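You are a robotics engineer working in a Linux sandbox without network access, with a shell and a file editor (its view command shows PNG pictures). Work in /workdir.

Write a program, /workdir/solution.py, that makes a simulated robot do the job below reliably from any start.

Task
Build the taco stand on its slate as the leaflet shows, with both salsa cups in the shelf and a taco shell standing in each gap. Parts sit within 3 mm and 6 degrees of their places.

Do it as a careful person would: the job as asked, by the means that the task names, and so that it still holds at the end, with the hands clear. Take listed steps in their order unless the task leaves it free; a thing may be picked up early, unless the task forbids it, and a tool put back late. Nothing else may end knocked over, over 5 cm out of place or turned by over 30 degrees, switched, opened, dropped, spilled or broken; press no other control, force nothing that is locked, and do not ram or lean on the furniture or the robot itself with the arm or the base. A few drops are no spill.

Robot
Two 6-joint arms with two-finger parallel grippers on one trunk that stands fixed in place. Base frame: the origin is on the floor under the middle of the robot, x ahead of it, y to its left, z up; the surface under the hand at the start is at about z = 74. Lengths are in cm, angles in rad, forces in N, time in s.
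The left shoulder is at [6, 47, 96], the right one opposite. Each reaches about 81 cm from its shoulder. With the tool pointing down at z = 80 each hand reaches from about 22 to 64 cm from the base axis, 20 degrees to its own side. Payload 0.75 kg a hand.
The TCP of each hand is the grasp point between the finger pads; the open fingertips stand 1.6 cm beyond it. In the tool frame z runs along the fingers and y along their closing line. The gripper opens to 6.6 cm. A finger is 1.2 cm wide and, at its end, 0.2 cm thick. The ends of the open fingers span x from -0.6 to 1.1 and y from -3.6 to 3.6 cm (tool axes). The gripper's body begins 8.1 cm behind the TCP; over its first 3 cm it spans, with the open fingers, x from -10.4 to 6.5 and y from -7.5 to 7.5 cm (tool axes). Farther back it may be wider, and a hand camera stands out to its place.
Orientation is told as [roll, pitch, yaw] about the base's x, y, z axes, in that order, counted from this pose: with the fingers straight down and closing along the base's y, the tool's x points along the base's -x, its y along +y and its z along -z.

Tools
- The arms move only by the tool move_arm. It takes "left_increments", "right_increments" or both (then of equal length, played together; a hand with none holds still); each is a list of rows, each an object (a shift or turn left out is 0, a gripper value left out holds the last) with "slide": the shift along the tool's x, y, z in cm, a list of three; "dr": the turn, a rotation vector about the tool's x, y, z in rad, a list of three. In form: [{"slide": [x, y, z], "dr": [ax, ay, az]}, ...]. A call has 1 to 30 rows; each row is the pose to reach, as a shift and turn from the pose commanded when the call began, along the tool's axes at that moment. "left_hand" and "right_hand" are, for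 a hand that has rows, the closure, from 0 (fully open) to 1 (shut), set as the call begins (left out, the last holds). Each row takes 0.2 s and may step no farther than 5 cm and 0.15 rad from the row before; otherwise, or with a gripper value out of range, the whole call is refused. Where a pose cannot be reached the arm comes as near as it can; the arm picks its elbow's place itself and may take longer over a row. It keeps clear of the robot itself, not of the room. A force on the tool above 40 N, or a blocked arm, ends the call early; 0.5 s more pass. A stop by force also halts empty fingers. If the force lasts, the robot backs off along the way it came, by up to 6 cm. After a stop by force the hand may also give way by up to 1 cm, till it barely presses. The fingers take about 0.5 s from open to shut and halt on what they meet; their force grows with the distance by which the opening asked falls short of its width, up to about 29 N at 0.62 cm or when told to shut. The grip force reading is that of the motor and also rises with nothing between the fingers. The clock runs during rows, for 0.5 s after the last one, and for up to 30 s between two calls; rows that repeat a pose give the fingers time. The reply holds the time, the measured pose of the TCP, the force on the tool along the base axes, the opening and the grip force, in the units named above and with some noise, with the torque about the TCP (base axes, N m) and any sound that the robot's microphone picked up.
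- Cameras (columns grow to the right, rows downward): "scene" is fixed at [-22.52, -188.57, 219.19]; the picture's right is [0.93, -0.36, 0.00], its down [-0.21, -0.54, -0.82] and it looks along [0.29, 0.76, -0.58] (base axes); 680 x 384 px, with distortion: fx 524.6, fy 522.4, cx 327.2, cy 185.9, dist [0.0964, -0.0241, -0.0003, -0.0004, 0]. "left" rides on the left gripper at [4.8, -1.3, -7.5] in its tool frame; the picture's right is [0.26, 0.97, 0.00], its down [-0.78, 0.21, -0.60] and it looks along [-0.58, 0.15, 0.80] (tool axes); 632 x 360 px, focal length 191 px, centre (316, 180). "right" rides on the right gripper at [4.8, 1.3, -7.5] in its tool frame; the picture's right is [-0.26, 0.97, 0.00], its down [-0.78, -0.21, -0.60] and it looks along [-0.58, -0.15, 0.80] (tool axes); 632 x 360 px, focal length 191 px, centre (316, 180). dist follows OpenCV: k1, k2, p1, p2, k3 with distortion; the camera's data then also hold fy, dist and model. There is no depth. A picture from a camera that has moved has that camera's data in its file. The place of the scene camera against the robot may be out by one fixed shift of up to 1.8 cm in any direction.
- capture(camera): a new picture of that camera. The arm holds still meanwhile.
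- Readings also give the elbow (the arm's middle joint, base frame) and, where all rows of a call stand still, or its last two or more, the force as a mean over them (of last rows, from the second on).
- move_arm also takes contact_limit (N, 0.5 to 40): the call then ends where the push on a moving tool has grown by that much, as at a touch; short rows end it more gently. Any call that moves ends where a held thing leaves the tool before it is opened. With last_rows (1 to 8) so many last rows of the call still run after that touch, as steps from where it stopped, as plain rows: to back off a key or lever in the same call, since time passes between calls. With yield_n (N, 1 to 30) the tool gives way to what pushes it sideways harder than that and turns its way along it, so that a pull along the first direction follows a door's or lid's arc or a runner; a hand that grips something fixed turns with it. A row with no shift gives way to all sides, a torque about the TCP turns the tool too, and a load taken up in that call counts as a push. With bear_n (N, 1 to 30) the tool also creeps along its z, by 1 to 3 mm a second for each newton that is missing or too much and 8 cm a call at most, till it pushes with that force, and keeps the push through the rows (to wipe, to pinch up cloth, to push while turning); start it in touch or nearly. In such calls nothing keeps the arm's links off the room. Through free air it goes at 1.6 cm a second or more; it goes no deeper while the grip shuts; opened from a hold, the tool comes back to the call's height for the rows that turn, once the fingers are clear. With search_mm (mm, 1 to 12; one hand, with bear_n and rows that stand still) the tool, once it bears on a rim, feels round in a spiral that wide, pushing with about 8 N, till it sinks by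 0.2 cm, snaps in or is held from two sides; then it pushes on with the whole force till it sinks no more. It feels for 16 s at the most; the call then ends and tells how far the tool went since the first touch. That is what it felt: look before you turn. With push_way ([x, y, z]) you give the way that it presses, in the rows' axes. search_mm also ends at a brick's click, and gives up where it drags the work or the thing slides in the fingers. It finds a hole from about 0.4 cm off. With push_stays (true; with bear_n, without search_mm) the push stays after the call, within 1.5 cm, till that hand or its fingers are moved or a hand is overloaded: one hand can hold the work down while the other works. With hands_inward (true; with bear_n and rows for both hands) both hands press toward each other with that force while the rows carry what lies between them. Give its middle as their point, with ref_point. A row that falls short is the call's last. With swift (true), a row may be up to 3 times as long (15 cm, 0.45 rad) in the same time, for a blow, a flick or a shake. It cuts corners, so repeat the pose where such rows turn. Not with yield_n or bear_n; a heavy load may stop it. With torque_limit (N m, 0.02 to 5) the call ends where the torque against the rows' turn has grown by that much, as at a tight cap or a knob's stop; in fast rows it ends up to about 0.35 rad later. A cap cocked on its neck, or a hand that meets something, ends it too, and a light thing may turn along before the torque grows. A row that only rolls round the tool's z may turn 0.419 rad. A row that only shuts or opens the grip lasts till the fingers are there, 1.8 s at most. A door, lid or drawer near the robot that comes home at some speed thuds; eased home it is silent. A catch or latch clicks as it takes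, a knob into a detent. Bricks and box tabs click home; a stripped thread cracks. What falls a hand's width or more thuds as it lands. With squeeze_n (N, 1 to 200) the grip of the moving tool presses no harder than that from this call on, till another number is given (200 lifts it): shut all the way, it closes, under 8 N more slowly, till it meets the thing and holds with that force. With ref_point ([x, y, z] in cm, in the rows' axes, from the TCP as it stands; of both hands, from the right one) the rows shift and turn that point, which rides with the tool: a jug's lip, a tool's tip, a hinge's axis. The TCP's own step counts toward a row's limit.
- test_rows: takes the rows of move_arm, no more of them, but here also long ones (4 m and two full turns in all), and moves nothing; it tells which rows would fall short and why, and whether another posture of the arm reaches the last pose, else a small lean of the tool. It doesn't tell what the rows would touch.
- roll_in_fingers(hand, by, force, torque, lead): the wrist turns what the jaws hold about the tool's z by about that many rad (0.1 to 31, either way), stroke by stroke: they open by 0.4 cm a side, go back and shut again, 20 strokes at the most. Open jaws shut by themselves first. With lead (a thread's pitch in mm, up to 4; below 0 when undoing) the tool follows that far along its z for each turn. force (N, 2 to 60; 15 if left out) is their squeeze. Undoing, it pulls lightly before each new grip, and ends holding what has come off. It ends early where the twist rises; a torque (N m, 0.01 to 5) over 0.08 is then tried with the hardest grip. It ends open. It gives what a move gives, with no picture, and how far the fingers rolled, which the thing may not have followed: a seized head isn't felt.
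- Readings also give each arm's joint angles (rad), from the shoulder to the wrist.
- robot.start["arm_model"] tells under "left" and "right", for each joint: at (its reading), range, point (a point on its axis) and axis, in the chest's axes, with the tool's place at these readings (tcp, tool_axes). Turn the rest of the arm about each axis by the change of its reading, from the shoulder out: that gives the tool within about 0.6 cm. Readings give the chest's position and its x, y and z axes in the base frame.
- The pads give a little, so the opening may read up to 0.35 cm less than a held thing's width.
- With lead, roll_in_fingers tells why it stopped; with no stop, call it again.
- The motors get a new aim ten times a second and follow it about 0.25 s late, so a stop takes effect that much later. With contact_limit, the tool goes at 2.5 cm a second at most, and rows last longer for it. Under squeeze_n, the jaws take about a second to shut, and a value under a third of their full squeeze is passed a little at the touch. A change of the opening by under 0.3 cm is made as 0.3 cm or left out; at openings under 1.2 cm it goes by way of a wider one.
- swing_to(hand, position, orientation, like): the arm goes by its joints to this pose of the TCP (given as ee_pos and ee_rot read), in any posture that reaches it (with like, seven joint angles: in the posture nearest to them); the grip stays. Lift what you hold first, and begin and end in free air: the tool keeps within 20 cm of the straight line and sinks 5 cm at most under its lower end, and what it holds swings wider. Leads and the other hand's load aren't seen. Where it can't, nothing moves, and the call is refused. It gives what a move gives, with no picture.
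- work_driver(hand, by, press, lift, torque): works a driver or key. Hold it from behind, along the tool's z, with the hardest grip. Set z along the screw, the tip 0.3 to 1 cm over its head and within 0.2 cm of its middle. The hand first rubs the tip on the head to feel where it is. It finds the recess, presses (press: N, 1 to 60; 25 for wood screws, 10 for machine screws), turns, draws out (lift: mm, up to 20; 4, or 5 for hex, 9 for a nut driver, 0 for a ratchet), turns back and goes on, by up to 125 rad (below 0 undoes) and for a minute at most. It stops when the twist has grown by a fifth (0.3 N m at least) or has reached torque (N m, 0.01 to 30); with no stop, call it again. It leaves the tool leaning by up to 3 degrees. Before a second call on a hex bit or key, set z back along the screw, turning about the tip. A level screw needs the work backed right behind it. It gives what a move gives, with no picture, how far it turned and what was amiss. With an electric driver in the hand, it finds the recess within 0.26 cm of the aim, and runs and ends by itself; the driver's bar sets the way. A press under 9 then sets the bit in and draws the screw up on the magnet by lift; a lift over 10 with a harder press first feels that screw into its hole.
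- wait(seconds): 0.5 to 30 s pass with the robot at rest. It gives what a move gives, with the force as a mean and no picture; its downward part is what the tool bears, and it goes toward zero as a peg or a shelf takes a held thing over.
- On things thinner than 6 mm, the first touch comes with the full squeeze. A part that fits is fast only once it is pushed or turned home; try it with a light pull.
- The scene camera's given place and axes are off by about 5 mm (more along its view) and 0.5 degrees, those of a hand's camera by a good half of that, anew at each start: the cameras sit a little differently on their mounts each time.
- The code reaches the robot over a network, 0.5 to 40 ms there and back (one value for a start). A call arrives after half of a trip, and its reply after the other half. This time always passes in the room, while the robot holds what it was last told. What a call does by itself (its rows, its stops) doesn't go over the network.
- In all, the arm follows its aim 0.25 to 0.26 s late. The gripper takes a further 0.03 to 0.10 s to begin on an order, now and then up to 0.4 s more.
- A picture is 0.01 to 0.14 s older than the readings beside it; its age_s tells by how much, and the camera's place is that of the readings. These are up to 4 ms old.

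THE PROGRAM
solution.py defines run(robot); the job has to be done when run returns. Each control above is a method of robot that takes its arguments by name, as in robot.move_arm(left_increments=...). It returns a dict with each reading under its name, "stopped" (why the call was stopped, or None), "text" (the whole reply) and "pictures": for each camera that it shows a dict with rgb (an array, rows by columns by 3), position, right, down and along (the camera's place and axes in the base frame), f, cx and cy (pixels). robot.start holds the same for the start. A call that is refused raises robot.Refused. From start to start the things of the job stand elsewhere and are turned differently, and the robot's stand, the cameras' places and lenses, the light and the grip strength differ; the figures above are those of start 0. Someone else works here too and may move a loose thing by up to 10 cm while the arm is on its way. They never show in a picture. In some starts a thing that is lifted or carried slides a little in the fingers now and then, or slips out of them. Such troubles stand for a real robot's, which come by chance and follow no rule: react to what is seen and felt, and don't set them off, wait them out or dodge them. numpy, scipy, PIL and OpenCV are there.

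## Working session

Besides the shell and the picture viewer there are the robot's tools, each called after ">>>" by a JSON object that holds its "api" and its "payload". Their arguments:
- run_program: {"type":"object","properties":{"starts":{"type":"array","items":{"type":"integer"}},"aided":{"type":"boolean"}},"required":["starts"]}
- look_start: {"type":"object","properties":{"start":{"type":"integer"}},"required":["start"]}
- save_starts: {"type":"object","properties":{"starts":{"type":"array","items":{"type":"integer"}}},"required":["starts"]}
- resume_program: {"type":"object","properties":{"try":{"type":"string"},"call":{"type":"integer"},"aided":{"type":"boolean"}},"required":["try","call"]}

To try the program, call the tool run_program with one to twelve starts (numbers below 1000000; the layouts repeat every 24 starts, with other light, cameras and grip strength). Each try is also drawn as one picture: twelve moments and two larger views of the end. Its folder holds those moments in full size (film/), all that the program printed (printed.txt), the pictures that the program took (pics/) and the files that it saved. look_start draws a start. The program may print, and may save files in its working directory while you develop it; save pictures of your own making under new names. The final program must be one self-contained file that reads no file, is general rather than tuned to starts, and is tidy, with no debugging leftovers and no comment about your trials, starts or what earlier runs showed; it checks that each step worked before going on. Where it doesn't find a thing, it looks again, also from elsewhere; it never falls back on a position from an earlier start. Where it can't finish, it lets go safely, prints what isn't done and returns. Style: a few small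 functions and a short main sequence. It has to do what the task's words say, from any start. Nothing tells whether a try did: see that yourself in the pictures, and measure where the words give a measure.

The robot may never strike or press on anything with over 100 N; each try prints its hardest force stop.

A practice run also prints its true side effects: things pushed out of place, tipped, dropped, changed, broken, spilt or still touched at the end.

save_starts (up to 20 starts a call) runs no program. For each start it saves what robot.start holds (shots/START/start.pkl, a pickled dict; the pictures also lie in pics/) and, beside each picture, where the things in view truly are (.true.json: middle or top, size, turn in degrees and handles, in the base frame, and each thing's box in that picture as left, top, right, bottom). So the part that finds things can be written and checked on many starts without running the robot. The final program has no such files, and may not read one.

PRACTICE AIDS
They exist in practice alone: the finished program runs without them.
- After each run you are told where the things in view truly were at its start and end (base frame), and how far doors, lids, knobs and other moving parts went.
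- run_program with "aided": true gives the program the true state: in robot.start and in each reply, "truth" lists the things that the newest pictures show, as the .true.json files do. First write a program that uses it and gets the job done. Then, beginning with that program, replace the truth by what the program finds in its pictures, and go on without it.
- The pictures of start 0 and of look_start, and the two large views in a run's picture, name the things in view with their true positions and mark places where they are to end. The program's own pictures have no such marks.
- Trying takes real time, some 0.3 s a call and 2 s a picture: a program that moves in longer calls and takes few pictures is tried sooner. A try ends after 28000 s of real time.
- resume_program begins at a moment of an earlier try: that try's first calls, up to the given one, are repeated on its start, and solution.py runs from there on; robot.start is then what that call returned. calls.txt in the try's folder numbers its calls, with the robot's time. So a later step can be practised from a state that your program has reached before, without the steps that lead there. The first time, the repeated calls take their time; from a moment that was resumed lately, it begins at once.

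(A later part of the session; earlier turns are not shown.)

```bash
cd /workdir; cat src/d_vision* src/e_hand*
```

```text
# ---------------------------------------------------------------- matching models to a picture

Edges = namedtuple("Edges", "points pixels normals contrast")
Match = namedtuple("Match", "twist information quality count")
TO_PAINT = np.array([[0, 1, 0], [1, -1, 0], [0, -1, 1.0]])
CHROMA_WEIGHT = np.array([1, 2.5, 2.5])
MODEL_DOUBT = spread(0.015, 0.015, 0.015, 0.08, 0.08, 0.08)
GROUP_DOUBT = spread(0.15, 0.15, 0.15, 1, 1, 1)
GOOD_MATCH = defaultdict(lambda: 0.42, cup=0.36, rail=0.28, slate=0.47)
WEAK_MATCH = 0.3


def project(camera, points):
    local = apply(inverse(camera), points)
    return CENTRE + FOCAL * local[..., :2] / local[..., 2:].clip(0.5)


def rays_through(camera, pixels):
    return unit(np.c_[(pixels - CENTRE) / FOCAL, np.ones(len(pixels))] @ camera[:3, :3].T)


def in_picture(pixels, border=3):
    return np.all((pixels > border) & (pixels < PICTURE - 1 - border), -1)


def cast(bodies, origin, rays):
    """The distance to the first of the bodies along each ray, and the paint seen there."""
    nearest, paint = np.full(len(rays), np.inf), np.zeros((len(rays), 3))
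    for shape, T in bodies:
        towards = apply(T, shape.middle) - origin
        near = np.flatnonzero(towards @ towards - (rays @ towards) ** 2 < shape.radius ** 2)
        for solid in shape.solids if len(near) else []:
            index, distance, upward = solid.hit(T, origin, rays[near])
            closer = distance < nearest[near[index]]
            index = near[index[closer]]
            top, side = solid.paint[:2]
            nearest[index], paint[index] = distance[closer], solid.paint[1:]
            paint[index, 0] += (top - side) * upward[closer].clip(0)
    return nearest, paint


def robot_distance(hulls, origin, rays):
    return np.min([hull.entry(T, origin, rays, margin) for hull, T, margin in hulls], 0)


def outline_points(shape, T, origin, most):
    """Evenly spread points on those edges of a body that may show, with the edges' directions."""
    ends, faces = apply(T, shape.edges[:, :2]), shape.edges[:, 2:] @ T[:3, :3].T
    facing = np.sum((origin - ends[:, :1]) * faces, 2) > 0
    ends = ends[facing.any(1) & ((np.sum(faces[:, 0] * faces[:, 1], 1) < 0.9) | ~facing.all(1))]
    sizes = np.r_[0, np.cumsum(FOCAL * norm(unit(ends[:, 1] - origin) - unit(ends[:, 0] - origin)))]
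    place = np.interp(np.arange(1, sizes[-1], max(2.5, sizes[-1] / most)), sizes, np.arange(len(sizes)))
    ends = ends[place.astype(int)]
    return ends[:, 0] + (place % 1)[:, None] * (ends[:, 1] - ends[:, 0]), unit(ends[:, 1] - ends[:, 0])


def visible_edges(camera, targets, bodies, hulls):
    """Where the camera should see edges of the targets, and the change of paint across them."""
    origin = camera[:3, 3]
    points, ways = map(np.concatenate, zip(*(outline_points(*body, origin, 900 / len(targets) ** 0.5) for body in targets)))
    pixels = project(camera, points)
    keep = in_picture(pixels) & ((points - origin) @ camera[:3, 2] > 1)
    points, ways, pixels = points[keep], ways[keep], pixels[keep]
    rays = unit(points - origin)
    keep = np.minimum(cast(bodies, origin, rays)[0], robot_distance(hulls, origin, rays)) > norm(points - origin) - 0.05
    points, ways, pixels = points[keep], ways[keep], pixels[keep]
    normals = unit(project(camera, points + 0.01 * ways) - pixels)[:, ::-1] * [1, -1]
    sides = [cast(bodies, origin, rays_through(camera, pixels + way * 0.8 * normals))[1] for way in (1, -1)]
    contrast = (sides[0] - sides[1]) * CHROMA_WEIGHT
    return Edges(*(values[norm(contrast) > 0.15] for values in (points, pixels, normals, contrast)))


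def edge_jacobian(camera, frame, edges):
    """How far each edge moves along its normal, in pixels, with a twist of the frame."""
    local = apply(inverse(camera), edges.points)
    slope = np.c_[edges.normals, -np.sum(edges.normals * local[:, :2], 1) / local[:, 2]] * FOCAL / local[:, 2:]
    slope = slope @ camera[:3, :3].T @ frame[:3, :3]
    return np.c_[slope, np.cross(apply(inverse(frame), edges.points), slope)]


def edge_response(rgb, edges, reach, window):
    """Across each edge in half pixels: the strength of the expected change of paint, and a score from 0 to 1."""
    line = edges.pixels[:, None] + edges.normals[:, None] * np.arange(-reach - 1, reach + 1.1, 0.5)[:, None]
    beside = edges.normals[:, None, ::-1] * [1, -1]
    colour = sum(cv2.remap(rgb, (line + k * beside).astype(np.float32), None, cv2.INTER_LINEAR,
                           borderMode=cv2.BORDER_REPLICATE) for k in (-1, 0, 1)) / 3
    change = (colour[:, 4:] - colour[:, :-4]) / (cv2.blur(colour, (window, 1))[:, 2:-2] + 6) @ TO_PAINT.T * CHROMA_WEIGHT
    strength = np.sum(change * unit(edges.contrast)[:, None], 2).clip(0)
    agreement = strength ** 2 / (np.sum(change ** 2, 2) + 1e-4)
    return strength, strength / (strength + 0.08 + 0.05 * norm(edges.contrast)[:, None]) * agreement


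def coarse_step(rgb, edges, J, twist, doubt, leeway, blur):
    """Searches widely for the twist that brings most edges onto matching ones in the picture."""
    reach = int(min(4 * blur + 2, 45))
    score = cv2.GaussianBlur(edge_response(rgb, edges, reach, 13)[1], (0, 1), blur / 2 + 0.6)
    random, mean, strictness = np.random.default_rng(0), np.zeros(6), np.linalg.inv(doubt)
    for _ in range(6):
        steps = mean + random.standard_normal((700, 6)) @ np.linalg.cholesky(leeway).T
        columns = np.clip(np.rint(2 * (steps @ J.T + reach)).astype(int), 0, 4 * reach)
        unlikely = np.sum((twist + steps) @ strictness * (twist + steps), 1)
        best = steps[np.argsort(0.002 * unlikely - score[np.arange(len(J)), columns].mean(1))[:50]]
        mean, leeway = best.mean(0), 1.3 * np.cov(best.T) + 0.02 * leeway
    return mean


def fine_step(rgb, edges, J, twist, doubt):
    """Least squares onto the nearest matching edges."""
    strength, score = edge_response(rgb, edges, 4, 41)
    before, here, after = strength[:, :-2], strength[:, 1:-1], strength[:, 2:]
    places = np.arange(-3.5, 3.6, 0.5) + 0.25 * ((before - after) / (before - 2 * here + after - 1e-9)).clip(-1, 1)
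    peaks = score[:, 1:-1] * ((here >= before) & (here > after))
    step, strictness, rows = np.zeros(6), np.linalg.inv(doubt), np.arange(len(J))
    for width in (2.0, 1.5, 1.0, 1.0, 1.0):
        weights = peaks * np.exp(-0.5 * ((places - (J @ step)[:, None]) / width) ** 2)
        weight, place = weights.max(1), places[rows, weights.argmax(1)]
        information = J.T @ (J * weight[:, None])
        step = np.linalg.solve(information + strictness, J.T @ (weight * place) - strictness @ twist)
    return step, information, np.average(weight, weights=norm(edges.contrast).clip(0, 1) ** 2)


def match_edges(rgb, camera, frame, doubt, edges_after):
    """Finds the twist of a frame that fits the picture; edges_after(motion) gives the edges that ride with it."""
    twist, leeway, found = np.zeros(6), doubt, None
    for _ in range(7):
        moved = frame @ from_twist(twist)
        edges = edges_after(moved @ inverse(frame))
        count = len(edges.points)
        if count < 15:
            return None
        edges = Edges(*(values[::count // 300 + 1] for values in edges))
        J = edge_jacobian(camera, moved, edges)
        blur = np.sqrt(np.mean(np.sum(J @ leeway * J, 1)))
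        if blur > 1.3 and not found:
            step = coarse_step(rgb, edges, J, twist, doubt, leeway, blur)
            leeway = np.linalg.inv(np.linalg.inv(leeway) + J.T @ J / len(J) * 40 / blur ** 2)
            twist = to_twist(from_twist(twist) @ from_twist(step))
            continue
        step, information, quality = fine_step(rgb, edges, J, twist, doubt)
        twist = to_twist(from_twist(twist) @ from_twist(step))
        found = Match(twist, information, quality, count)
        if np.std(J @ step) < 0.4:
            break
    return found


def range_doubt(camera, shape, pose):
    """A small thing that looks a little larger or smaller than its model would pass for nearer or farther."""
    sight = np.r_[apply(inverse(pose), camera[:3, 3]) - shape.middle, 0, 0, 0] * 0.03 / shape.radius
    return np.outer(sight, sight)


def convinces(found, kind):
    """A weak match will do where it finds the thing about where it was expected."""
    weak = min(WEAK_MATCH, 0.82 * GOOD_MATCH[kind])
    return bool(found and found.quality > (weak if norm(found.twist[:3]) < 0.7 else GOOD_MATCH[kind]))


class View:
    """A picture of a hand camera, with the readings of both arms at its time."""

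    def __init__(self, hand, picture):
        self.hand, self.world, self.rgb = hand, hand.world, picture["rgb"].astype(np.float32)
        self.readings = [(h, h.joints, h.opening) for h in self.world.hands]
        self.matches = {}
        self.settle()

    def recall(self):
        for hand, joints, opening in self.readings:
            hand.assume(joints, opening)
        self.settle()
        return self

    def settle(self):
        self.camera = self.hand.camera.pose()
        self.hulls = [(hull, T, 0.12) for hull, T in self.hand.hulls()[:4]] + [
            (hull, T, 0.4) for hand in self.world.hands if hand is not self.hand for hull, T in hand.hulls()]

    def match(self, frame, targets, others, doubt):
        def edges_after(motion):
            moved = [(shape, motion @ T) for shape, T in targets]
            return visible_edges(self.camera, moved, moved + others, self.hulls)
        return match_edges(self.rgb, self.camera, frame, doubt, edges_after)

    def refine(self, things, model_doubt):
        """Matches things that move with the first of them, and takes a good match into the world."""
        G, doubt = self.world.relation(things[0], self.hand.camera)
        doubt += model_doubt + range_doubt(self.camera, *things[0].body())
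        others = [thing.body() for thing in self.world.without(*things)]
        found = self.match(things[0].pose(), [thing.body() for thing in things], others, doubt)
        if convinces(found, things[-1].kind):
            self.world.absorb(G, doubt, found.twist, found.information)
            self.settle()
        return found

    def study(self, things=None):
        """Goes through the things in view, the surest and largest first."""
        def rank(thing):
            doubt = self.world.relation(thing, self.hand.camera)[1]
            seen = in_picture(project(self.camera, thing.points()[::20])).mean()
            return -seen * thing.shape.radius / np.sqrt(np.trace(doubt[:3, :3]) + 25 * np.trace(doubt[3:, 3:]))
        for thing in sorted(things or [thing for thing in self.world.things if thing.kind != "leaflet"], key=rank):
            riders = self.world.riders(thing)
            if riders and np.trace(self.world.relation(thing, self.hand.camera)[1]) > 0.2:
                self.refine([thing] + riders, GROUP_DOUBT)
            self.matches[thing] = self.refine([thing], MODEL_DOUBT)
        return self

    def shows(self, thing):
        return convinces(self.matches.get(thing), thing.kind)

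    def find_fingers(self):
        """Finds how the camera sits on its mount, from the outline of the fingers."""
        tool = self.hand.tool.pose()

        def edges_after(motion):
            parts = []
            for frame in finger_frames(self.hand.opening):
                corners = apply(motion @ tool @ frame, FINGER[0].corners)
                pixels = project(self.camera, corners)
                ring = ConvexHull(pixels).vertices
                for a, b in zip(ring, np.roll(ring, -1)):
                    tip, root = sorted((a, b))
                    if tip < 4 and norm(pixels[a] - pixels[b]) > 8:
                        points = corners[tip] + np.linspace(0.1, 0.7, 20 if root >= 4 else 6)[:, None] * (corners[root] - corners[tip])
                        outward = unit(pixels[b] - pixels[a])[::-1] * [1, -1]
                        parts.append((points, project(self.camera, points), np.tile(outward, (len(points), 1)),
                                      np.tile([1.0, 0, 0], (len(points), 1))))
            return Edges(*map(np.concatenate, zip(*parts)))
        G, doubt = self.world.relation(self.hand.tool, self.hand.camera)
        found = match_edges(self.rgb, self.camera, tool, doubt + MODEL_DOUBT, edges_after)
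        if found and found.quality > 0.5:
            self.world.absorb(G, doubt + MODEL_DOUBT, found.twist, found.information)
            self.settle()
        return found


# ---------------------------------------------------------------- moving an arm

JOINT_DOUBT = np.diag(np.square(np.array([1.2, 1.2, 1.2, 2.0, 1.5, 2.0]) * DEG))
BASE_DOUBT = spread(0.3, 0.3, 0.3, 0.3, 0.3, 0.2)
POSTURE_DOUBT = spread(0.12, 0.12, 0.1, 0.3, 0.3, 0.3)
MOUNT_DOUBT = spread(0.3, 0.3, 0.3, 0.3, 0.3, 0.3)
PLAY_DOUBT = spread(0.02, 0.02, 0.02, 0.05, 0.05, 0.05)
COMFORT = np.array([0.3, 0.3, 0.65, 0.4, 0.35, 0.4])
Grasp = namedtuple("Grasp", "pose width cost tipping plunge leeway", defaults=[0, 0, 0, np.inf])


class Room:
    """What a hand has to keep clear of."""

    def __init__(self, things, hulls=()):
        self.hulls = [(DECK, EYE), *hulls]
        self.clouds = [apply(T, hull.points) for hull, T in self.hulls] + [thing.points() for thing in things]
        self.low, self.high = (np.array([end(cloud, 0) for cloud in self.clouds]) for end in (np.min, np.max))

    def clearance(self, hulls, least=2.5):
        for hull, T in hulls:
            corners = apply(T, hull.corners)
            least = min(least, corners[:, 2].min() - TABLE_Z)
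            reach = max(least, 0)
            for k in np.flatnonzero(np.all((self.low < corners.max(0) + reach) & (self.high > corners.min(0) - reach), 1)):
                least = min(least, hull.distance(apply(inverse(T), self.clouds[k])).min())
                if k < len(self.hulls):
                    least = min(least, self.hulls[k][0].distance(apply(inverse(self.hulls[k][1]), corners)).min())
        return least


class Hand:
    """One arm. It is steered joint by joint, with a lead that makes up for friction and sag."""

    def __init__(self, robot, world, side):
        self.robot, self.world, self.side, self.load, self.grasp = robot, world, side, None, None
        base = Frame(world, None, shift(*SHOULDERS[side]), BASE_DOUBT)
        floor = Frame(world, base, shift(*-SHOULDERS[side]), np.zeros((6, 6)))
        self.linkage = Linkage(world, floor, side, JOINT_DOUBT)
        self.tool = Frame(world, self.linkage, EYE, POSTURE_DOUBT)
        self.camera = Frame(world, self.tool, MOUNTS[side], MOUNT_DOUBT)
        self.home = shift(33, 0.8 * SHOULDERS[side][1], 102) @ turn("y", -0.3) @ TOOL_DOWN
        self.read(robot.start)
        self.command, self.bias = self.joints.copy(), np.zeros(6)
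        self.command[1] = np.pi - self.command[2] - self.command[4]
        world.hands.append(self)

    @property
    def joints(self):
        return self.linkage.reading

    @property
    def other(self):
        return next(hand for hand in self.world.hands if hand is not self)

    def read(self, reply):
        self.assume(solve_joints(self.side, tool_reading(reply, self.side)), reply[self.side + "_gripper_width"])
        self.reply = reply
        self.force = np.array(reply[self.side + "_wrist_force"])  # dev

    def assume(self, joints, opening):
        """Takes on new readings. What was learnt about the last posture fades with the way moved."""
        self.tool.fade(np.exp(-norm(joints - self.joints) / 0.5), POSTURE_DOUBT)
        self.linkage.reading, self.opening = joints, opening

    def solve(self, tool):
        nominal = inverse(self.linkage.parent.pose()) @ tool @ inverse(self.tool.local)
        return solve_joints(self.side, nominal) - self.linkage.offsets

    def tool_at(self, joints):
        return self.linkage.links(joints)[-1] @ self.tool.local

    def strain(self, tool, slack=0.08):
        """Grows as a pose comes near the ends of the joints' ranges, and is infinite without that much slack."""
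        joints = self.solve(tool)
        room = np.minimum(joints - JOINT_LOW, JOINT_HIGH - joints)
        return np.where(room.min(-1) > slack, 2 * np.sum((1 - room / COMFORT).clip(0) ** 2, -1), np.inf)

    def within_reach(self, tool):
        """The pose, drawn in toward the shoulder if need be."""
        inward = unit((SHOULDERS[self.side] - tool[:3, 3]) * [1, 1, 0])
        while self.solve(tool)[2] < JOINT_LOW[2] + 0.05:
            tool = shift(*0.3 * inward) @ tool
        return tool

    def hulls(self, joints=None, opening=None):
        links = self.linkage.links(joints)
        opening = self.opening if opening is None else opening
        return gripper_hulls(links[-1] @ self.tool.local, opening) + [(FOREARM_HULL, links[2])]

    def bulk(self, joints=None):
        """The hulls of the arm and of what it holds."""
        return self.hulls(joints) + ([(self.load.shape.hull, self.tool_at(joints) @ self.load.local)] if self.load else [])

    def present_grasp(self):
        return Grasp(inverse(self.load.local), self.grasp.width)

    def spans(self, grasp):
        """Whether the shut jaws stand as far apart as this grasp needs."""
        slack = 0.3 + 0.04 * grasp.width
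        return max(grasp.width - slack - 0.15, 0.06) < self.opening < grasp.width + slack

    def send(self, commands, **options):
        """Plays joint commands as rows, thirty to a call."""
        for first in range(0, len(commands), 30):
            origin = inverse(link_frames(self.side, self.command)[-1])
            twists = [to_twist(origin @ link_frames(self.side, c)[-1]) for c in commands[first:first + 30]]
            rows = [{"slide": t[:3].tolist(), "dr": t[3:].tolist()} for t in twists]
            try:
                reply = self.robot.move_arm(**{self.side + "_increments": rows}, **options)
            except self.robot.Refused as refusal:
                raise Trouble(f"a move of the {self.side} arm was refused: {refusal}")
            self.command = commands[first:first + 30][-1]
            for hand in self.world.hands:
                hand.read(reply)
            if reply["stopped"]:
                self.command = self.joints.copy()
                raise Trouble(f"the {self.side} arm was stopped: {reply['stopped']}")
            if norm(self.command - self.joints) > 0.25:
                raise Trouble(f"the {self.side} arm does not follow")

    def led(self, joints, ways):
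        """The command that brings the joints there, coming from these directions."""
        sag, friction = joint_lags(self.side, joints)
        return joints + self.bias + sag + ways * friction

    def rows_between(self, start, end, step):
        ends = [link_frames(self.side, joints)[-1] for joints in np.linspace(start, end, 5)]
        twists = np.array([to_twist(inverse(a) @ b) for a, b in zip(ends, ends[1:])])
        count = 4.2 * max(norm(twists[:, :3]).max() / step, norm(twists[:, 3:]).max() / min(0.14, 0.1 * step))
        return list(np.linspace(start, end, int(count) + 2)[1:])

    def follow(self, path, step, free=True):
        """Goes through joint waypoints in rows of at most `step` cm. In free air it ends at ease, so as not to creep."""
        ways, last, commands = np.zeros(6), self.joints, [self.command]
        for joints in path:
            moving = abs(joints - last) > 0.04 * DEG
            ways, start, last = np.where(moving, np.sign(joints - last), ways), last, np.where(moving, joints, last)
            rows = self.rows_between(self.led(start, ways), self.led(last, ways), step)
            commands += self.rows_between(commands[-1], rows[0], 4.5) + rows[1:]
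        if step > 0.5 and len(rows) > 1:
            commands[-1:] = [rows[-2] + share * (rows[-1] - rows[-2]) for share in (0.6, 0.9, 1)]
        self.send(commands[1:] + ([commands[-1]] * 2 + [self.led(last, 0)] if free else []))
        if free:
            self.bias += 0.25 * np.clip(last - self.joints, -0.5 * DEG, 0.5 * DEG) * abs(ways)

    def glide(self, poses, step=1.0, free=True):
        """Moves the tool in straight lines."""
        path, start = [], self.tool.pose()
        for goal in poses:
            count = int(distance_between(start, goal) / 2) + 1
            path += [self.solve(blend(start, goal, (k + 1) / count)) for k in range(count)]
            start = goal
        if np.any((np.array(path) < JOINT_LOW - 0.08) | (np.array(path) > JOINT_HIGH + 0.06)):
            raise Trouble(f"the {self.side} arm cannot reach there")
        self.follow(path, step, free)

    def nudged(self, joints, points, offset):
        """Joints that shift these points by a small offset without the shoulder's lift, which sticks the most."""
        motions = self.linkage.motions()[:, [0, 2, 3, 4, 5]]
        J = np.concatenate([adjoint(shift(*-point))[:3] @ motions for point in points])
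        return joints + np.insert(np.linalg.solve(J.T @ J + 2 * np.eye(5), J.T @ np.tile(offset, len(points))), 1, 0)

    def settle(self, goal, tolerance, step=1.0):
        for _ in range(4):
            self.glide([goal], step)
            if distance_between(self.tool.pose(), goal) + 6 * angle_between(self.tool.pose(), goal) < tolerance:
                return

    def ease(self):
        self.send(self.rows_between(self.command, self.led(self.joints, 0), 2))

    def grip(self, opening, squeeze=200):
        self.send([self.command] * (6 if opening == 0 else 1), squeeze_n=squeeze,
                  **{self.side + "_hand": float(np.clip(1 - opening / FULL_OPENING, 0, 1))})

    def room(self):
        return Room(self.world.without(self.load, self.other.load), self.other.bulk())

    def passable(self, room, route):
        """Whether the arm keeps its distance along a route. Near its ends less will do."""
        path = [route[0]] + [row for a, b in zip(route, route[1:]) for row in self.rows_between(a, b, 2.0)]
        first, last = (0.75 * room.clearance(self.bulk(joints)) - 0.1 for joints in (path[0], path[-1]))
        order = sorted(range(len(path)), key=lambda k: (k % 4, k))
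        return all(room.clearance(self.bulk(path[k])) > min(1.8, first + 0.3 * k, last + 0.3 * (len(path) - 1 - k)) for k in order)

    def routes(self, goal):
        start, end = self.tool.pose(), self.solve(goal)
        yield [end]
        for height in (4, 9, 15):
            over = [self.solve(self.within_reach(shift(z=height) @ pose)) for pose in (start, goal)]
            yield from ([over[0], end], [over[1], end], [*over, end], [over[0], self.solve(self.home), over[1], end])
        random = np.random.default_rng(0)
        for _ in range(60):
            yield [(self.joints + end) / 2 + random.normal([0, -0.3, 0.2, 0, 0, 0], 0.35), end]

    def travel(self, goal):
        """Takes the tool to a far goal by a way that is free."""
        if distance_between(self.tool.pose(), goal) < 1.5 and angle_between(self.tool.pose(), goal) < 0.05:
            return
        room = self.room()
        for route in self.routes(goal):
            if np.all((np.array(route) > JOINT_LOW) & (np.array(route) < JOINT_HIGH)) and self.passable(room, [self.joints] + route):
                return self.follow(route, 2.5 if self.load else 3.5)
        raise Trouble(f"the {self.side} arm has no free way")

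    def photograph(self):
        return View(self, self.robot.capture(camera=self.side)["pictures"][self.side])

    def aimed(self, eye, target, roll=0.0):
        """The tool pose in which the camera at `eye` sees the target clear of the fingers."""
        ahead = unit(np.subtract(target, eye))
        level = unit(np.array([ahead[0] + 0.5, ahead[1], 0]))
        right = unit(np.cross(level + [0, 0, 1], ahead))
        camera = pose_of(np.c_[right, np.cross(ahead, right), ahead], eye) @ turn("z", roll) @ turn("x", -30 * DEG)
        return camera @ inverse(self.camera.local)
```

```bash
cd /workdir; cat src/f_find* src/h_seats*
```

```text
# ---------------------------------------------------------------- finding things on the table

CELL = 0.5
GRID = np.stack(np.meshgrid(np.arange(18, 82, CELL), np.arange(-70, 52, CELL)), -1)
PATCHES = np.mgrid[2:PICTURE[1]:4, 2:PICTURE[0]:4][::-1].reshape(2, -1).T
CHROMAS = {"table": (0, 0), "grey": (-0.06, 0.14), "wood": (0.2, -0.27), "green": (-0.5, -0.38),
           "red": (0.8, 0.06), "yellow": (0.23, -0.62)}
COLOURS = defaultdict(lambda: "wood", slate="grey", leaflet="grey", divider="green", shelf="red", shell="yellow", cup="hollow")
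CUP_MOUTH = np.array([(x, y, 5.0) for x, y in product(np.arange(-1.5, 1.6, CELL), repeat=2) if np.hypot(x, y) < 1.6])
SEARCH_DOUBT = spread(0.7, 0.7, 0.1, 0.5, 0.5, 5)
STANDING_DOUBT = spread(0.7, 0.7, 0.02, 0.05, 0.05, 4)
FALLEN_DOUBT = spread(0.5, 0.5, 0.5, 6, 6, 6)
VIEW_DOUBT = spread(0.2, 0.2, 0.2, 0.6, 0.6, 0.6)
CHANCE_MATCH = 0.22
Guess = namedtuple("Guess", "pose doubt view_doubt score quality", defaults=[1, 0])


def patchwork(values):
    return values.reshape(PICTURE[1] // 4, -1).repeat(4, 0).repeat(4, 1).astype(np.float32)


def colour_maps(view):
    """For each colour, where the picture shows it (1), does not (0), or shows the robot (nan)."""
    origin, rays = view.camera[:3, 3], rays_through(view.camera, PATCHES)
    free = np.isinf(robot_distance([(hull, T, margin + 0.2) for hull, T, margin in view.hulls], origin, rays))
    ground = origin + rays * (origin[2] - TABLE_Z) / (-rays[:, 2:]).clip(0.01)
    on_table = free & np.all(abs(ground[:, :2] - [44, -8]) < [23, 56], 1)
    paint = np.log(cv2.blur(view.rgb, (2, 2)) + 4) @ TO_PAINT.T
    paint -= np.median(paint[PATCHES[on_table, 1], PATCHES[on_table, 0]], 0) if on_table.any() else 0
    nearest = np.argmin([norm(paint[..., 1:] - chroma) for chroma in CHROMAS.values()], 0)
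    maps = {colour: nearest == k for k, colour in enumerate(CHROMAS)}
    maps["dark"] = (cv2.morphologyEx(paint[..., 0], cv2.MORPH_BLACKHAT, np.ones((41, 41))) / 0.35).clip(0, 1)
    maps["hollow"] = maps["dark"] * (paint[..., 2] / 0.04).clip(0, 1)
    maps["wood"] = maps["wood"] * patchwork(ground[:, 1] > -68)
    return {colour: np.where(patchwork(free), found, np.nan).astype(np.float32) for colour, found in maps.items()}


def cells_of(points):
    """Rows and columns of the grid under these points."""
    cells = np.rint((points[..., :2] - GRID[0, 0]) / CELL).astype(int).clip(0, np.array(GRID.shape[1::-1]) - 1)
    return cells[..., 1], cells[..., 0]


def relief_of(world):
    """How high the known things reach over the table, cell by cell."""
    heights = np.full(GRID.shape[:2], TABLE_Z)
    for thing in world.without(*(hand.load for hand in world.hands)):
        np.maximum.at(heights, cells_of(thing.points()), thing.points()[:, 2])
    return cv2.dilate(heights, np.ones((3, 3)))


def drop_height(relief, points):
    return (points[..., 2] - relief[cells_of(points)]).min(-1)


class Evidence:
    """Where in space the views show a colour that no known thing accounts for."""

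    def __init__(self, survey, colour):
        things, self.pictures = survey.world.things, []
        self.known = cKDTree(np.concatenate([np.zeros((1, 3))] + [thing.points() for thing in things]))
        self.berth, self.relief = 1.8 if colour == "hollow" else 0.35, relief_of(survey.world)
        for view, maps in zip(survey.views, survey.maps):
            alike, others = (cast([thing.body() for thing in things if (COLOURS[thing.kind] == colour) == same],
                                  view.camera[:3, 3], rays_through(view.camera, PATCHES))[0] for same in (True, False))
            covered = cv2.dilate(patchwork(np.isfinite(alike)), np.ones((7, 7)))
            self.pictures.append((view.camera, np.dstack([np.where(covered, np.nan, maps[colour]), patchwork(others.clip(0, 999))])))

    def share(self, points):
        """For a table of points, the share of the views that show the colour there. Few views leave it open."""
        total, count = 0.25, 0.8
        for camera, picture in self.pictures:
            seen = cv2.remap(picture, project(camera, points).astype(np.float32), None, cv2.INTER_NEAREST)
            counts = np.isfinite(seen[..., 0]) & (seen[..., 1] > norm(points - camera[:3, 3]) - 1)
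            total, count = total + np.where(counts, seen[..., 0], 0), count + counts
        return total / count

    def layer(self, height):
        points = np.dstack([GRID, np.full(GRID.shape[:2], TABLE_Z + height)])
        return self.share(points) * np.isinf(self.known.query(points, distance_upper_bound=self.berth)[0])

    def standing(self, points, heights):
        """Places, best first, where these points show the colour and their surroundings do not."""
        yaws, size = np.arange(0, 360, 6) * DEG, int(norm(points[:, :2]).max() / CELL) + 6
        scores = np.zeros((len(yaws), *GRID.shape[:2]))
        for height in heights:
            layer = self.layer(height)
            for score, yaw in zip(scores, yaws):
                cells = np.rint(apply(turn("z", yaw), points[abs(points[:, 2] - height) < 0.45]) / CELL).astype(int) + size
                inside = np.zeros((2 * size + 1, 2 * size + 1))
                inside[cells[:, 1], cells[:, 0]] = 1
                near, far = (cv2.dilate(inside, cv2.getStructuringElement(cv2.MORPH_ELLIPSE, (k, k))) for k in (3, 9))
                score += cv2.filter2D(layer, -1, inside / inside.sum() - (far - near) / (far - near).sum(),
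                                      borderType=cv2.BORDER_CONSTANT) / len(heights)
        while scores.max() > 0.1:
            k, row, column = np.unravel_index(scores.argmax(), scores.shape)
            yield shift(*GRID[row, column], TABLE_Z) @ turn("z", yaws[k])
            scores[:, norm(GRID - GRID[row, column]) < 2.5] = 0

    def tumbled(self, shape, spots):
        """Lists of poses in which a part may have come to lie: near these spots, then in the largest heaps of its colour."""
        field = np.dstack([self.layer(height) for height in np.arange(0.25, 14, CELL)])
        heaps = cv2.GaussianBlur(np.sum((field - 0.5).clip(0), 2), (0, 0), 4)
        flips = [shift(*shape.middle) @ turn(axis, angle) @ shift(*-shape.middle) for axis, angle in zip("xxyz", (0, np.pi, np.pi, np.pi))]
        while spots or heaps.max() > 0.05:
            spot = spots.pop() if spots else GRID[np.unravel_index(heaps.argmax(), heaps.shape)]
            heaps[norm(GRID - spot) < 0.5 * shape.radius] = 0
            yield [pose @ flip for pose in [self.swarm_into(field, shape, spot) for _ in range(3)] for flip in flips]

    def swarm_into(self, field, shape, spot):
        """Draws a swarm of poses of a part, each resting on something, into the cells that show its colour."""
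        points, random = (shape.points - shape.middle)[::len(shape.points) // 120], np.random.default_rng()
        turns = Rotation.from_quat(random.standard_normal((1500, 4))).as_matrix()
        places = np.r_[spot, TABLE_Z + 3] + random.normal(0, 2, (1500, 3))
        for scale in 0.8 ** np.arange(14):
            cloud = places[:, None] + points @ turns.transpose(0, 2, 1)
            lift = np.clip(0, TABLE_Z - cloud[..., 2].min(1), -drop_height(self.relief, cloud))
            places[:, 2] += lift
            levels = ((cloud[..., 2] + lift[:, None] - TABLE_Z) / CELL).astype(int).clip(0, field.shape[2] - 1)
            best = np.argsort(0.025 * places[:, 2] - field[(*cells_of(cloud), levels)].mean(1))[:100].repeat(15)
            found = pose_of(turns[best[0]], places[best[0]])
            turns = Rotation.from_rotvec(random.normal(0, 1.5 * scale / shape.radius, (1500, 3))).as_matrix() @ turns[best]
            places = places[best] + random.normal(0, 0.8 * scale, (1500, 3))
        return found @ shift(*-shape.middle)


def rested(shape, pose, level=TABLE_Z):
    """The pose tipped onto the face on which the part would come to rest, and set on a level surface."""
    normals = shape.rests[:, :3] @ pose[:3, :3].T
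    angles, heights = np.arccos(np.clip(-normals[:, 2], -1, 1)), shape.rests[:, 3]
    k, middle = np.argmin(heights + 1.5 * angles), apply(pose, shape.middle)
    tip = from_twist([0, 0, 0, *unit(np.cross(normals[k], [0, 0, -1])) * angles[k]])
    return shift(*middle[:2], level + heights[k]) @ tip @ shift(*-middle) @ pose


class Survey:
    """Several views, in which things are sought by colour and then confirmed by their edges."""

    def __init__(self, views):
        self.views, self.world = views, views[0].world
        self.study()
        self.maps = [colour_maps(view) for view in views]

    def confirm(self, guess, members):
        """Fits the members (shape and place within the guess) to the views that show most of them, in two rounds."""
        others, pose = [thing.body() for thing in self.world.things], guess.pose
        axes = adjoint(inverse(pose) @ shift(*apply(pose, members[0][0].middle)))
        doubt, view_doubt = (axes @ doubt @ axes.T for doubt in (guess.doubt, guess.view_doubt))

        def bodies():
            return [(shape, pose @ local) for shape, local in members]

        def shown(view):
            edges = visible_edges(view.camera, bodies(), bodies() + others, view.hulls)
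            return len(edges.points) / norm(view.camera[:3, 3] - pose[:3, 3])
        views = sorted(self.views, key=shown)[:-5:-1]
        for _ in range(2):
            matched, count = 0, 1
            for view in views:
                if found := view.match(pose, bodies(), others, doubt + view_doubt):
                    matched, count = matched + found.quality * found.count, count + found.count
                    if found.quality > WEAK_MATCH:
                        pose = pose @ from_twist(doubt @ np.linalg.solve(doubt + view_doubt, found.twist))
                        doubt = doubt - doubt @ np.linalg.solve(np.eye(6) + found.information @ (doubt + view_doubt), found.information) @ doubt
            if matched / count < 0.8 * WEAK_MATCH:
                break
        return guess._replace(pose=pose, quality=matched / count, score=guess.score * (matched - CHANCE_MATCH * count))

    def plausible(self, kind, pose):
        """Whether a thing there would neither float, nor sink into the table, nor be one that is known."""
        points, middle = apply(pose, SHAPES[kind].points), apply(pose, SHAPES[kind].middle)
        return kind == "slate" or (points[:, 2].min() > TABLE_Z - 0.45 and drop_height(relief_of(self.world), points) < 0.8
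                                   and all(norm(middle - thing.middle()) > 2.2 for thing in self.world.all(kind)))

    def best(self, kind, batches, places=(EYE,), support=None):
        """Tries batches of guesses at parts, which may be at places on a support. Gives the one that explains most edges."""
        members = [(SHAPES[kind], place) for place in places] + ([(SHAPES[support], EYE)] if support else [])
        best = None
        for batch in batches:
            for guess in batch:
                fit = self.confirm(guess, members)
                if VERBOSE: print('  cand', '%.0f %.2f' % (fit.score, fit.quality), guess.score, self.plausible(support or kind, fit.pose), apply(fit.pose, SHAPES[kind].middle), 'x', fit.pose[:3, 0], 'z', fit.pose[:3, 2])  # dev
                if fit.quality > GOOD_MATCH[kind] and fit.score > (best.score if best else 0) and self.plausible(support or kind, fit.pose):
                    best = fit
            if best and best.quality > 1.3 * GOOD_MATCH[kind]:
                break
        note('seek', kind, best and ('%.0f %.2f' % (best.score, best.quality), apply(best.pose, SHAPES[kind].middle), best.pose[:3, 2]))  # dev
        return best

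    def standing(self, kind, places=(EYE,), view_doubt=SEARCH_DOUBT):
        """Batches of guesses where parts of this kind, at these places to each other, stand on the table."""
        points = CUP_MOUTH if kind == "cup" else np.concatenate([apply(place, SHAPES[kind].points) for place in places])
        top = points[:, 2].max()
        heights = [top - 0.1] if kind in ("slate", "shelf", "cup") else [0.45 * top, 0.8 * top]
        for pose in islice(Evidence(self, COLOURS[kind]).standing(points, heights), 10):
            yield [Guess(pose @ turn("z", way), STANDING_DOUBT, view_doubt, 1.1) for way in ((0, np.pi) if kind == "rail" else (0,))]

    def fallen(self, kind):
        """Batches of guesses at a lost part: in its rack, in its seats, below where it was last known, and all over."""
        world, shape, evidence = self.world, SHAPES[kind], Evidence(self, COLOURS[kind])
        poses = [rack.pose() @ place for name, (stock, places) in STOCK.items() if stock == kind
                 for rack in world.all(name) for place in places]
        poses += [world.slate.pose() @ seat.local for seat in open_seats(world) if seat.kind == kind]
        batch, spots = [Guess(pose, FALLEN_DOUBT / 4, VIEW_DOUBT, 1.5) for pose in poses], []
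        if (last := world.last_known.get(kind)) is not None:
            batch.append(Guess(shift(z=-max(drop_height(evidence.relief, apply(last, shape.points)), 0)) @ last, FALLEN_DOUBT, VIEW_DOUBT))
            spots.append(apply(last, shape.middle)[:2])
        for poses in islice(evidence.tumbled(shape, spots), 4):
            for pose in poses:
                flat = [rested(shape, pose, level) for level in {TABLE_Z, evidence.relief[cells_of(apply(pose, shape.middle))]}]
                propped = [lie for lie in [pose] + flat if evidence.known.query(apply(lie, shape.points))[0].min() < 1]
                batch += [Guess(lie, STANDING_DOUBT, VIEW_DOUBT, 1.1) for lie in flat] + [Guess(lie, FALLEN_DOUBT, VIEW_DOUBT) for lie in propped]
            yield batch
            batch = []
        yield batch

    def study(self):
        for view in self.views:
            view.recall().study()
        for view in self.views:
            view.recall()
        for hand in self.world.hands:
            hand.read(hand.reply)

    def shows(self, thing):
        """False where the views that should show most of the thing do not."""
        matches = [view.matches[thing] for view in self.views if view.matches.get(thing)]
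        largest = sorted(matches, key=lambda match: -match.count)[:3]
        note('shows', thing.kind, [(round(float(m.quality), 2), m.count) for m in largest]) if largest and np.mean([m.quality for m in largest]) < 0.9 * GOOD_MATCH[thing.kind] else 0  # dev
        return not largest or largest[0].count < 40 or np.mean([match.quality for match in largest]) > 0.78 * GOOD_MATCH[thing.kind]


def find_slate(survey):
    """Finds the slate, at first or after it was moved with all that stands on it."""
    world = survey.world
    stand = [world.slate] + world.riders(world.slate) if world.slate else []
    if stand and np.mean([survey.shows(thing) for thing in stand]) > 0.7:
        return
    world.things = world.without(*stand)
    fit = survey.best("slate", survey.standing("slate", view_doubt=spread(2, 2, 1, 2, 2, 6)))
    world.things += stand
    if not fit:
        raise Trouble("the slate is not to be seen")
    world.slate = world.slate or Thing(world, "slate", None, fit.pose, STANDING_DOUBT)
    world.slate.reset(None, fit.pose @ turn("z", np.pi * (fit.pose[1, 0] > 0)), 6 * STANDING_DOUBT)
    survey.study()


def find_leaflet(survey):
    """The leaflet is only an obstacle. It is told by its two rows of four pictures, with blank paper round them."""
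    columns, rows = 10.4 * np.arange(-1.5, 2), (5.9, 18.7)
    printed = [(u + du, v, 0) for u, v, du in product(columns, rows, (-2, 0, 2))]
    blank = [(u + du, v + dv, 0) for u, v, (du, dv) in product(columns, rows, ((0, -4.3), (0, 4.3), (5.2, 0), (-5.2, 0)))]
    evidence, slate, sheet = Evidence(survey, "dark"), survey.world.slate.pose(), SHAPES["leaflet"].solids[0].frame
    origins, yaws = apply(slate, np.array(box(range(-30, 31), range(9, 35), [0]))), np.arange(-120, -59, 4) * DEG
    scores = np.array([np.subtract(*(evidence.share(origins[:, None] + apply(turn("z", yaw) @ sheet, np.array(points))).mean(1)
                                     for points in (printed, blank))) for yaw in yaws])
    k, index = np.unravel_index(scores.argmax(), scores.shape)
    Thing(survey.world, "leaflet", None, shift(*origins[index]) @ turn("z", yaws[k]), np.zeros((6, 6)))


def missing(world):
    return [kind for kind in COUNTS if len(world.all(kind)) < COUNTS[kind]]


def find_parts(survey):
    """Adds the parts that the world lacks: in their racks, standing on the table, or fallen."""
    world = survey.world
    for rack, (kind, places) in STOCK.items():
        if not world.all(kind) + world.all(rack) and (fit := survey.best(kind, survey.standing(kind, places), places, rack)):
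            support = Thing(world, rack, None, fit.pose, fit.doubt)
            for place in places:
                Thing(world, kind, support, place, spread(0.1, 0.05, 0.02, 1, 0.2, 0.3))
            survey.study()
    for kind in reversed(COUNTS):
        while kind in missing(world):
            upright, fallen = survey.standing(kind), survey.fallen(kind)
            fit = survey.best(kind, chain(upright, fallen) if kind in FREE_STANDING else chain([sum(upright, next(fallen))], fallen))
            if not fit:
                break
            turned_over = shift(*SHAPES[kind].middle) @ turn("x", np.pi) @ shift(*-SHAPES[kind].middle)
            pose = fit.pose @ (turned_over if kind == "shelf" and fit.pose[2, 2] < 0 else EYE)
            Thing(world, kind, None, pose, np.zeros((6, 6))).unsettle(fit.doubt)
    survey.study()


# ---------------------------------------------------------------- the stand

RAIL_FOOT = SLATE_TOP - GROOVE_DEPTH
DECK_LEVEL = RAIL_FOOT + RAIL_TOP
Seat = namedtuple("Seat", "kind local")
SEATS = ([Seat("rail", shift(0, y, RAIL_FOOT)) for y in (GROOVE_Y, -GROOVE_Y)]
         + [Seat("divider", shift(x, 0, DECK_LEVEL - 2 * SLOT_DEPTH) @ turn("z", 90 * DEG)) for x in SLOTS]
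         + [Seat("shelf", shift(TAB_X, 0, DECK_LEVEL) @ turn("z", 90 * DEG))]
         + [Seat("cup", shift(TAB_X, y, SLATE_TOP)) for y in (HOLE_X, -HOLE_X)]
         + [Seat("shell", shift(x, 0, DECK_LEVEL) @ turn("z", 90 * DEG)) for x in (SLOTS[:-1] + SLOTS[1:]) / 2])
FREE_STANDING = ("cup", "shell")


def stand_of(world):
    return [world.slate] + world.riders(world.slate)


def open_seats(world):
    return [seat for seat in SEATS if not any(thing.seat is seat for thing in world.things)]


def nearest_place(part, seat):
    """The seat, turned as the part is turned where that makes no difference."""
    return min(same_places(seat.kind, seat.local), key=lambda local: angle_between(part.world.slate.pose() @ local, part.pose()))


def sits(part, seat, play):
    """Whether the part is down in the seat. One that stands free also has to be within `play` of its middle."""
    offset = inverse(part.world.slate.pose() @ nearest_place(part, seat)) @ part.pose()
    off_middle = norm((apply(offset, part.shape.middle) - part.shape.middle)[:2])
    askew = np.arccos(min(offset[2, 2], 1)) if part.kind == "cup" else angle_between(EYE, offset)
    highest, play = (0.55, play) if part.kind in FREE_STANDING else (0.4, 0.45)
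    return abs(apply(offset, part.shape.feet)[:, 2]).max() < highest and askew < 4.5 * DEG and off_middle < play


def record(part, seat):
    """Notes that the part is in its seat. Where slots hold it, that tells its place better than the pictures do."""
    part.seat = seat
    if part.kind not in FREE_STANDING:
        part.reset(part.world.slate, nearest_place(part, seat), spread(0.08, 0.06, 0.02, 0.7, 0.2, 0.3))
    elif part.parent is not part.world.slate:
        part.attach(part.world.slate, spread(0.1, 0.1, 0.05, 0.5, 0.5, 1))
```

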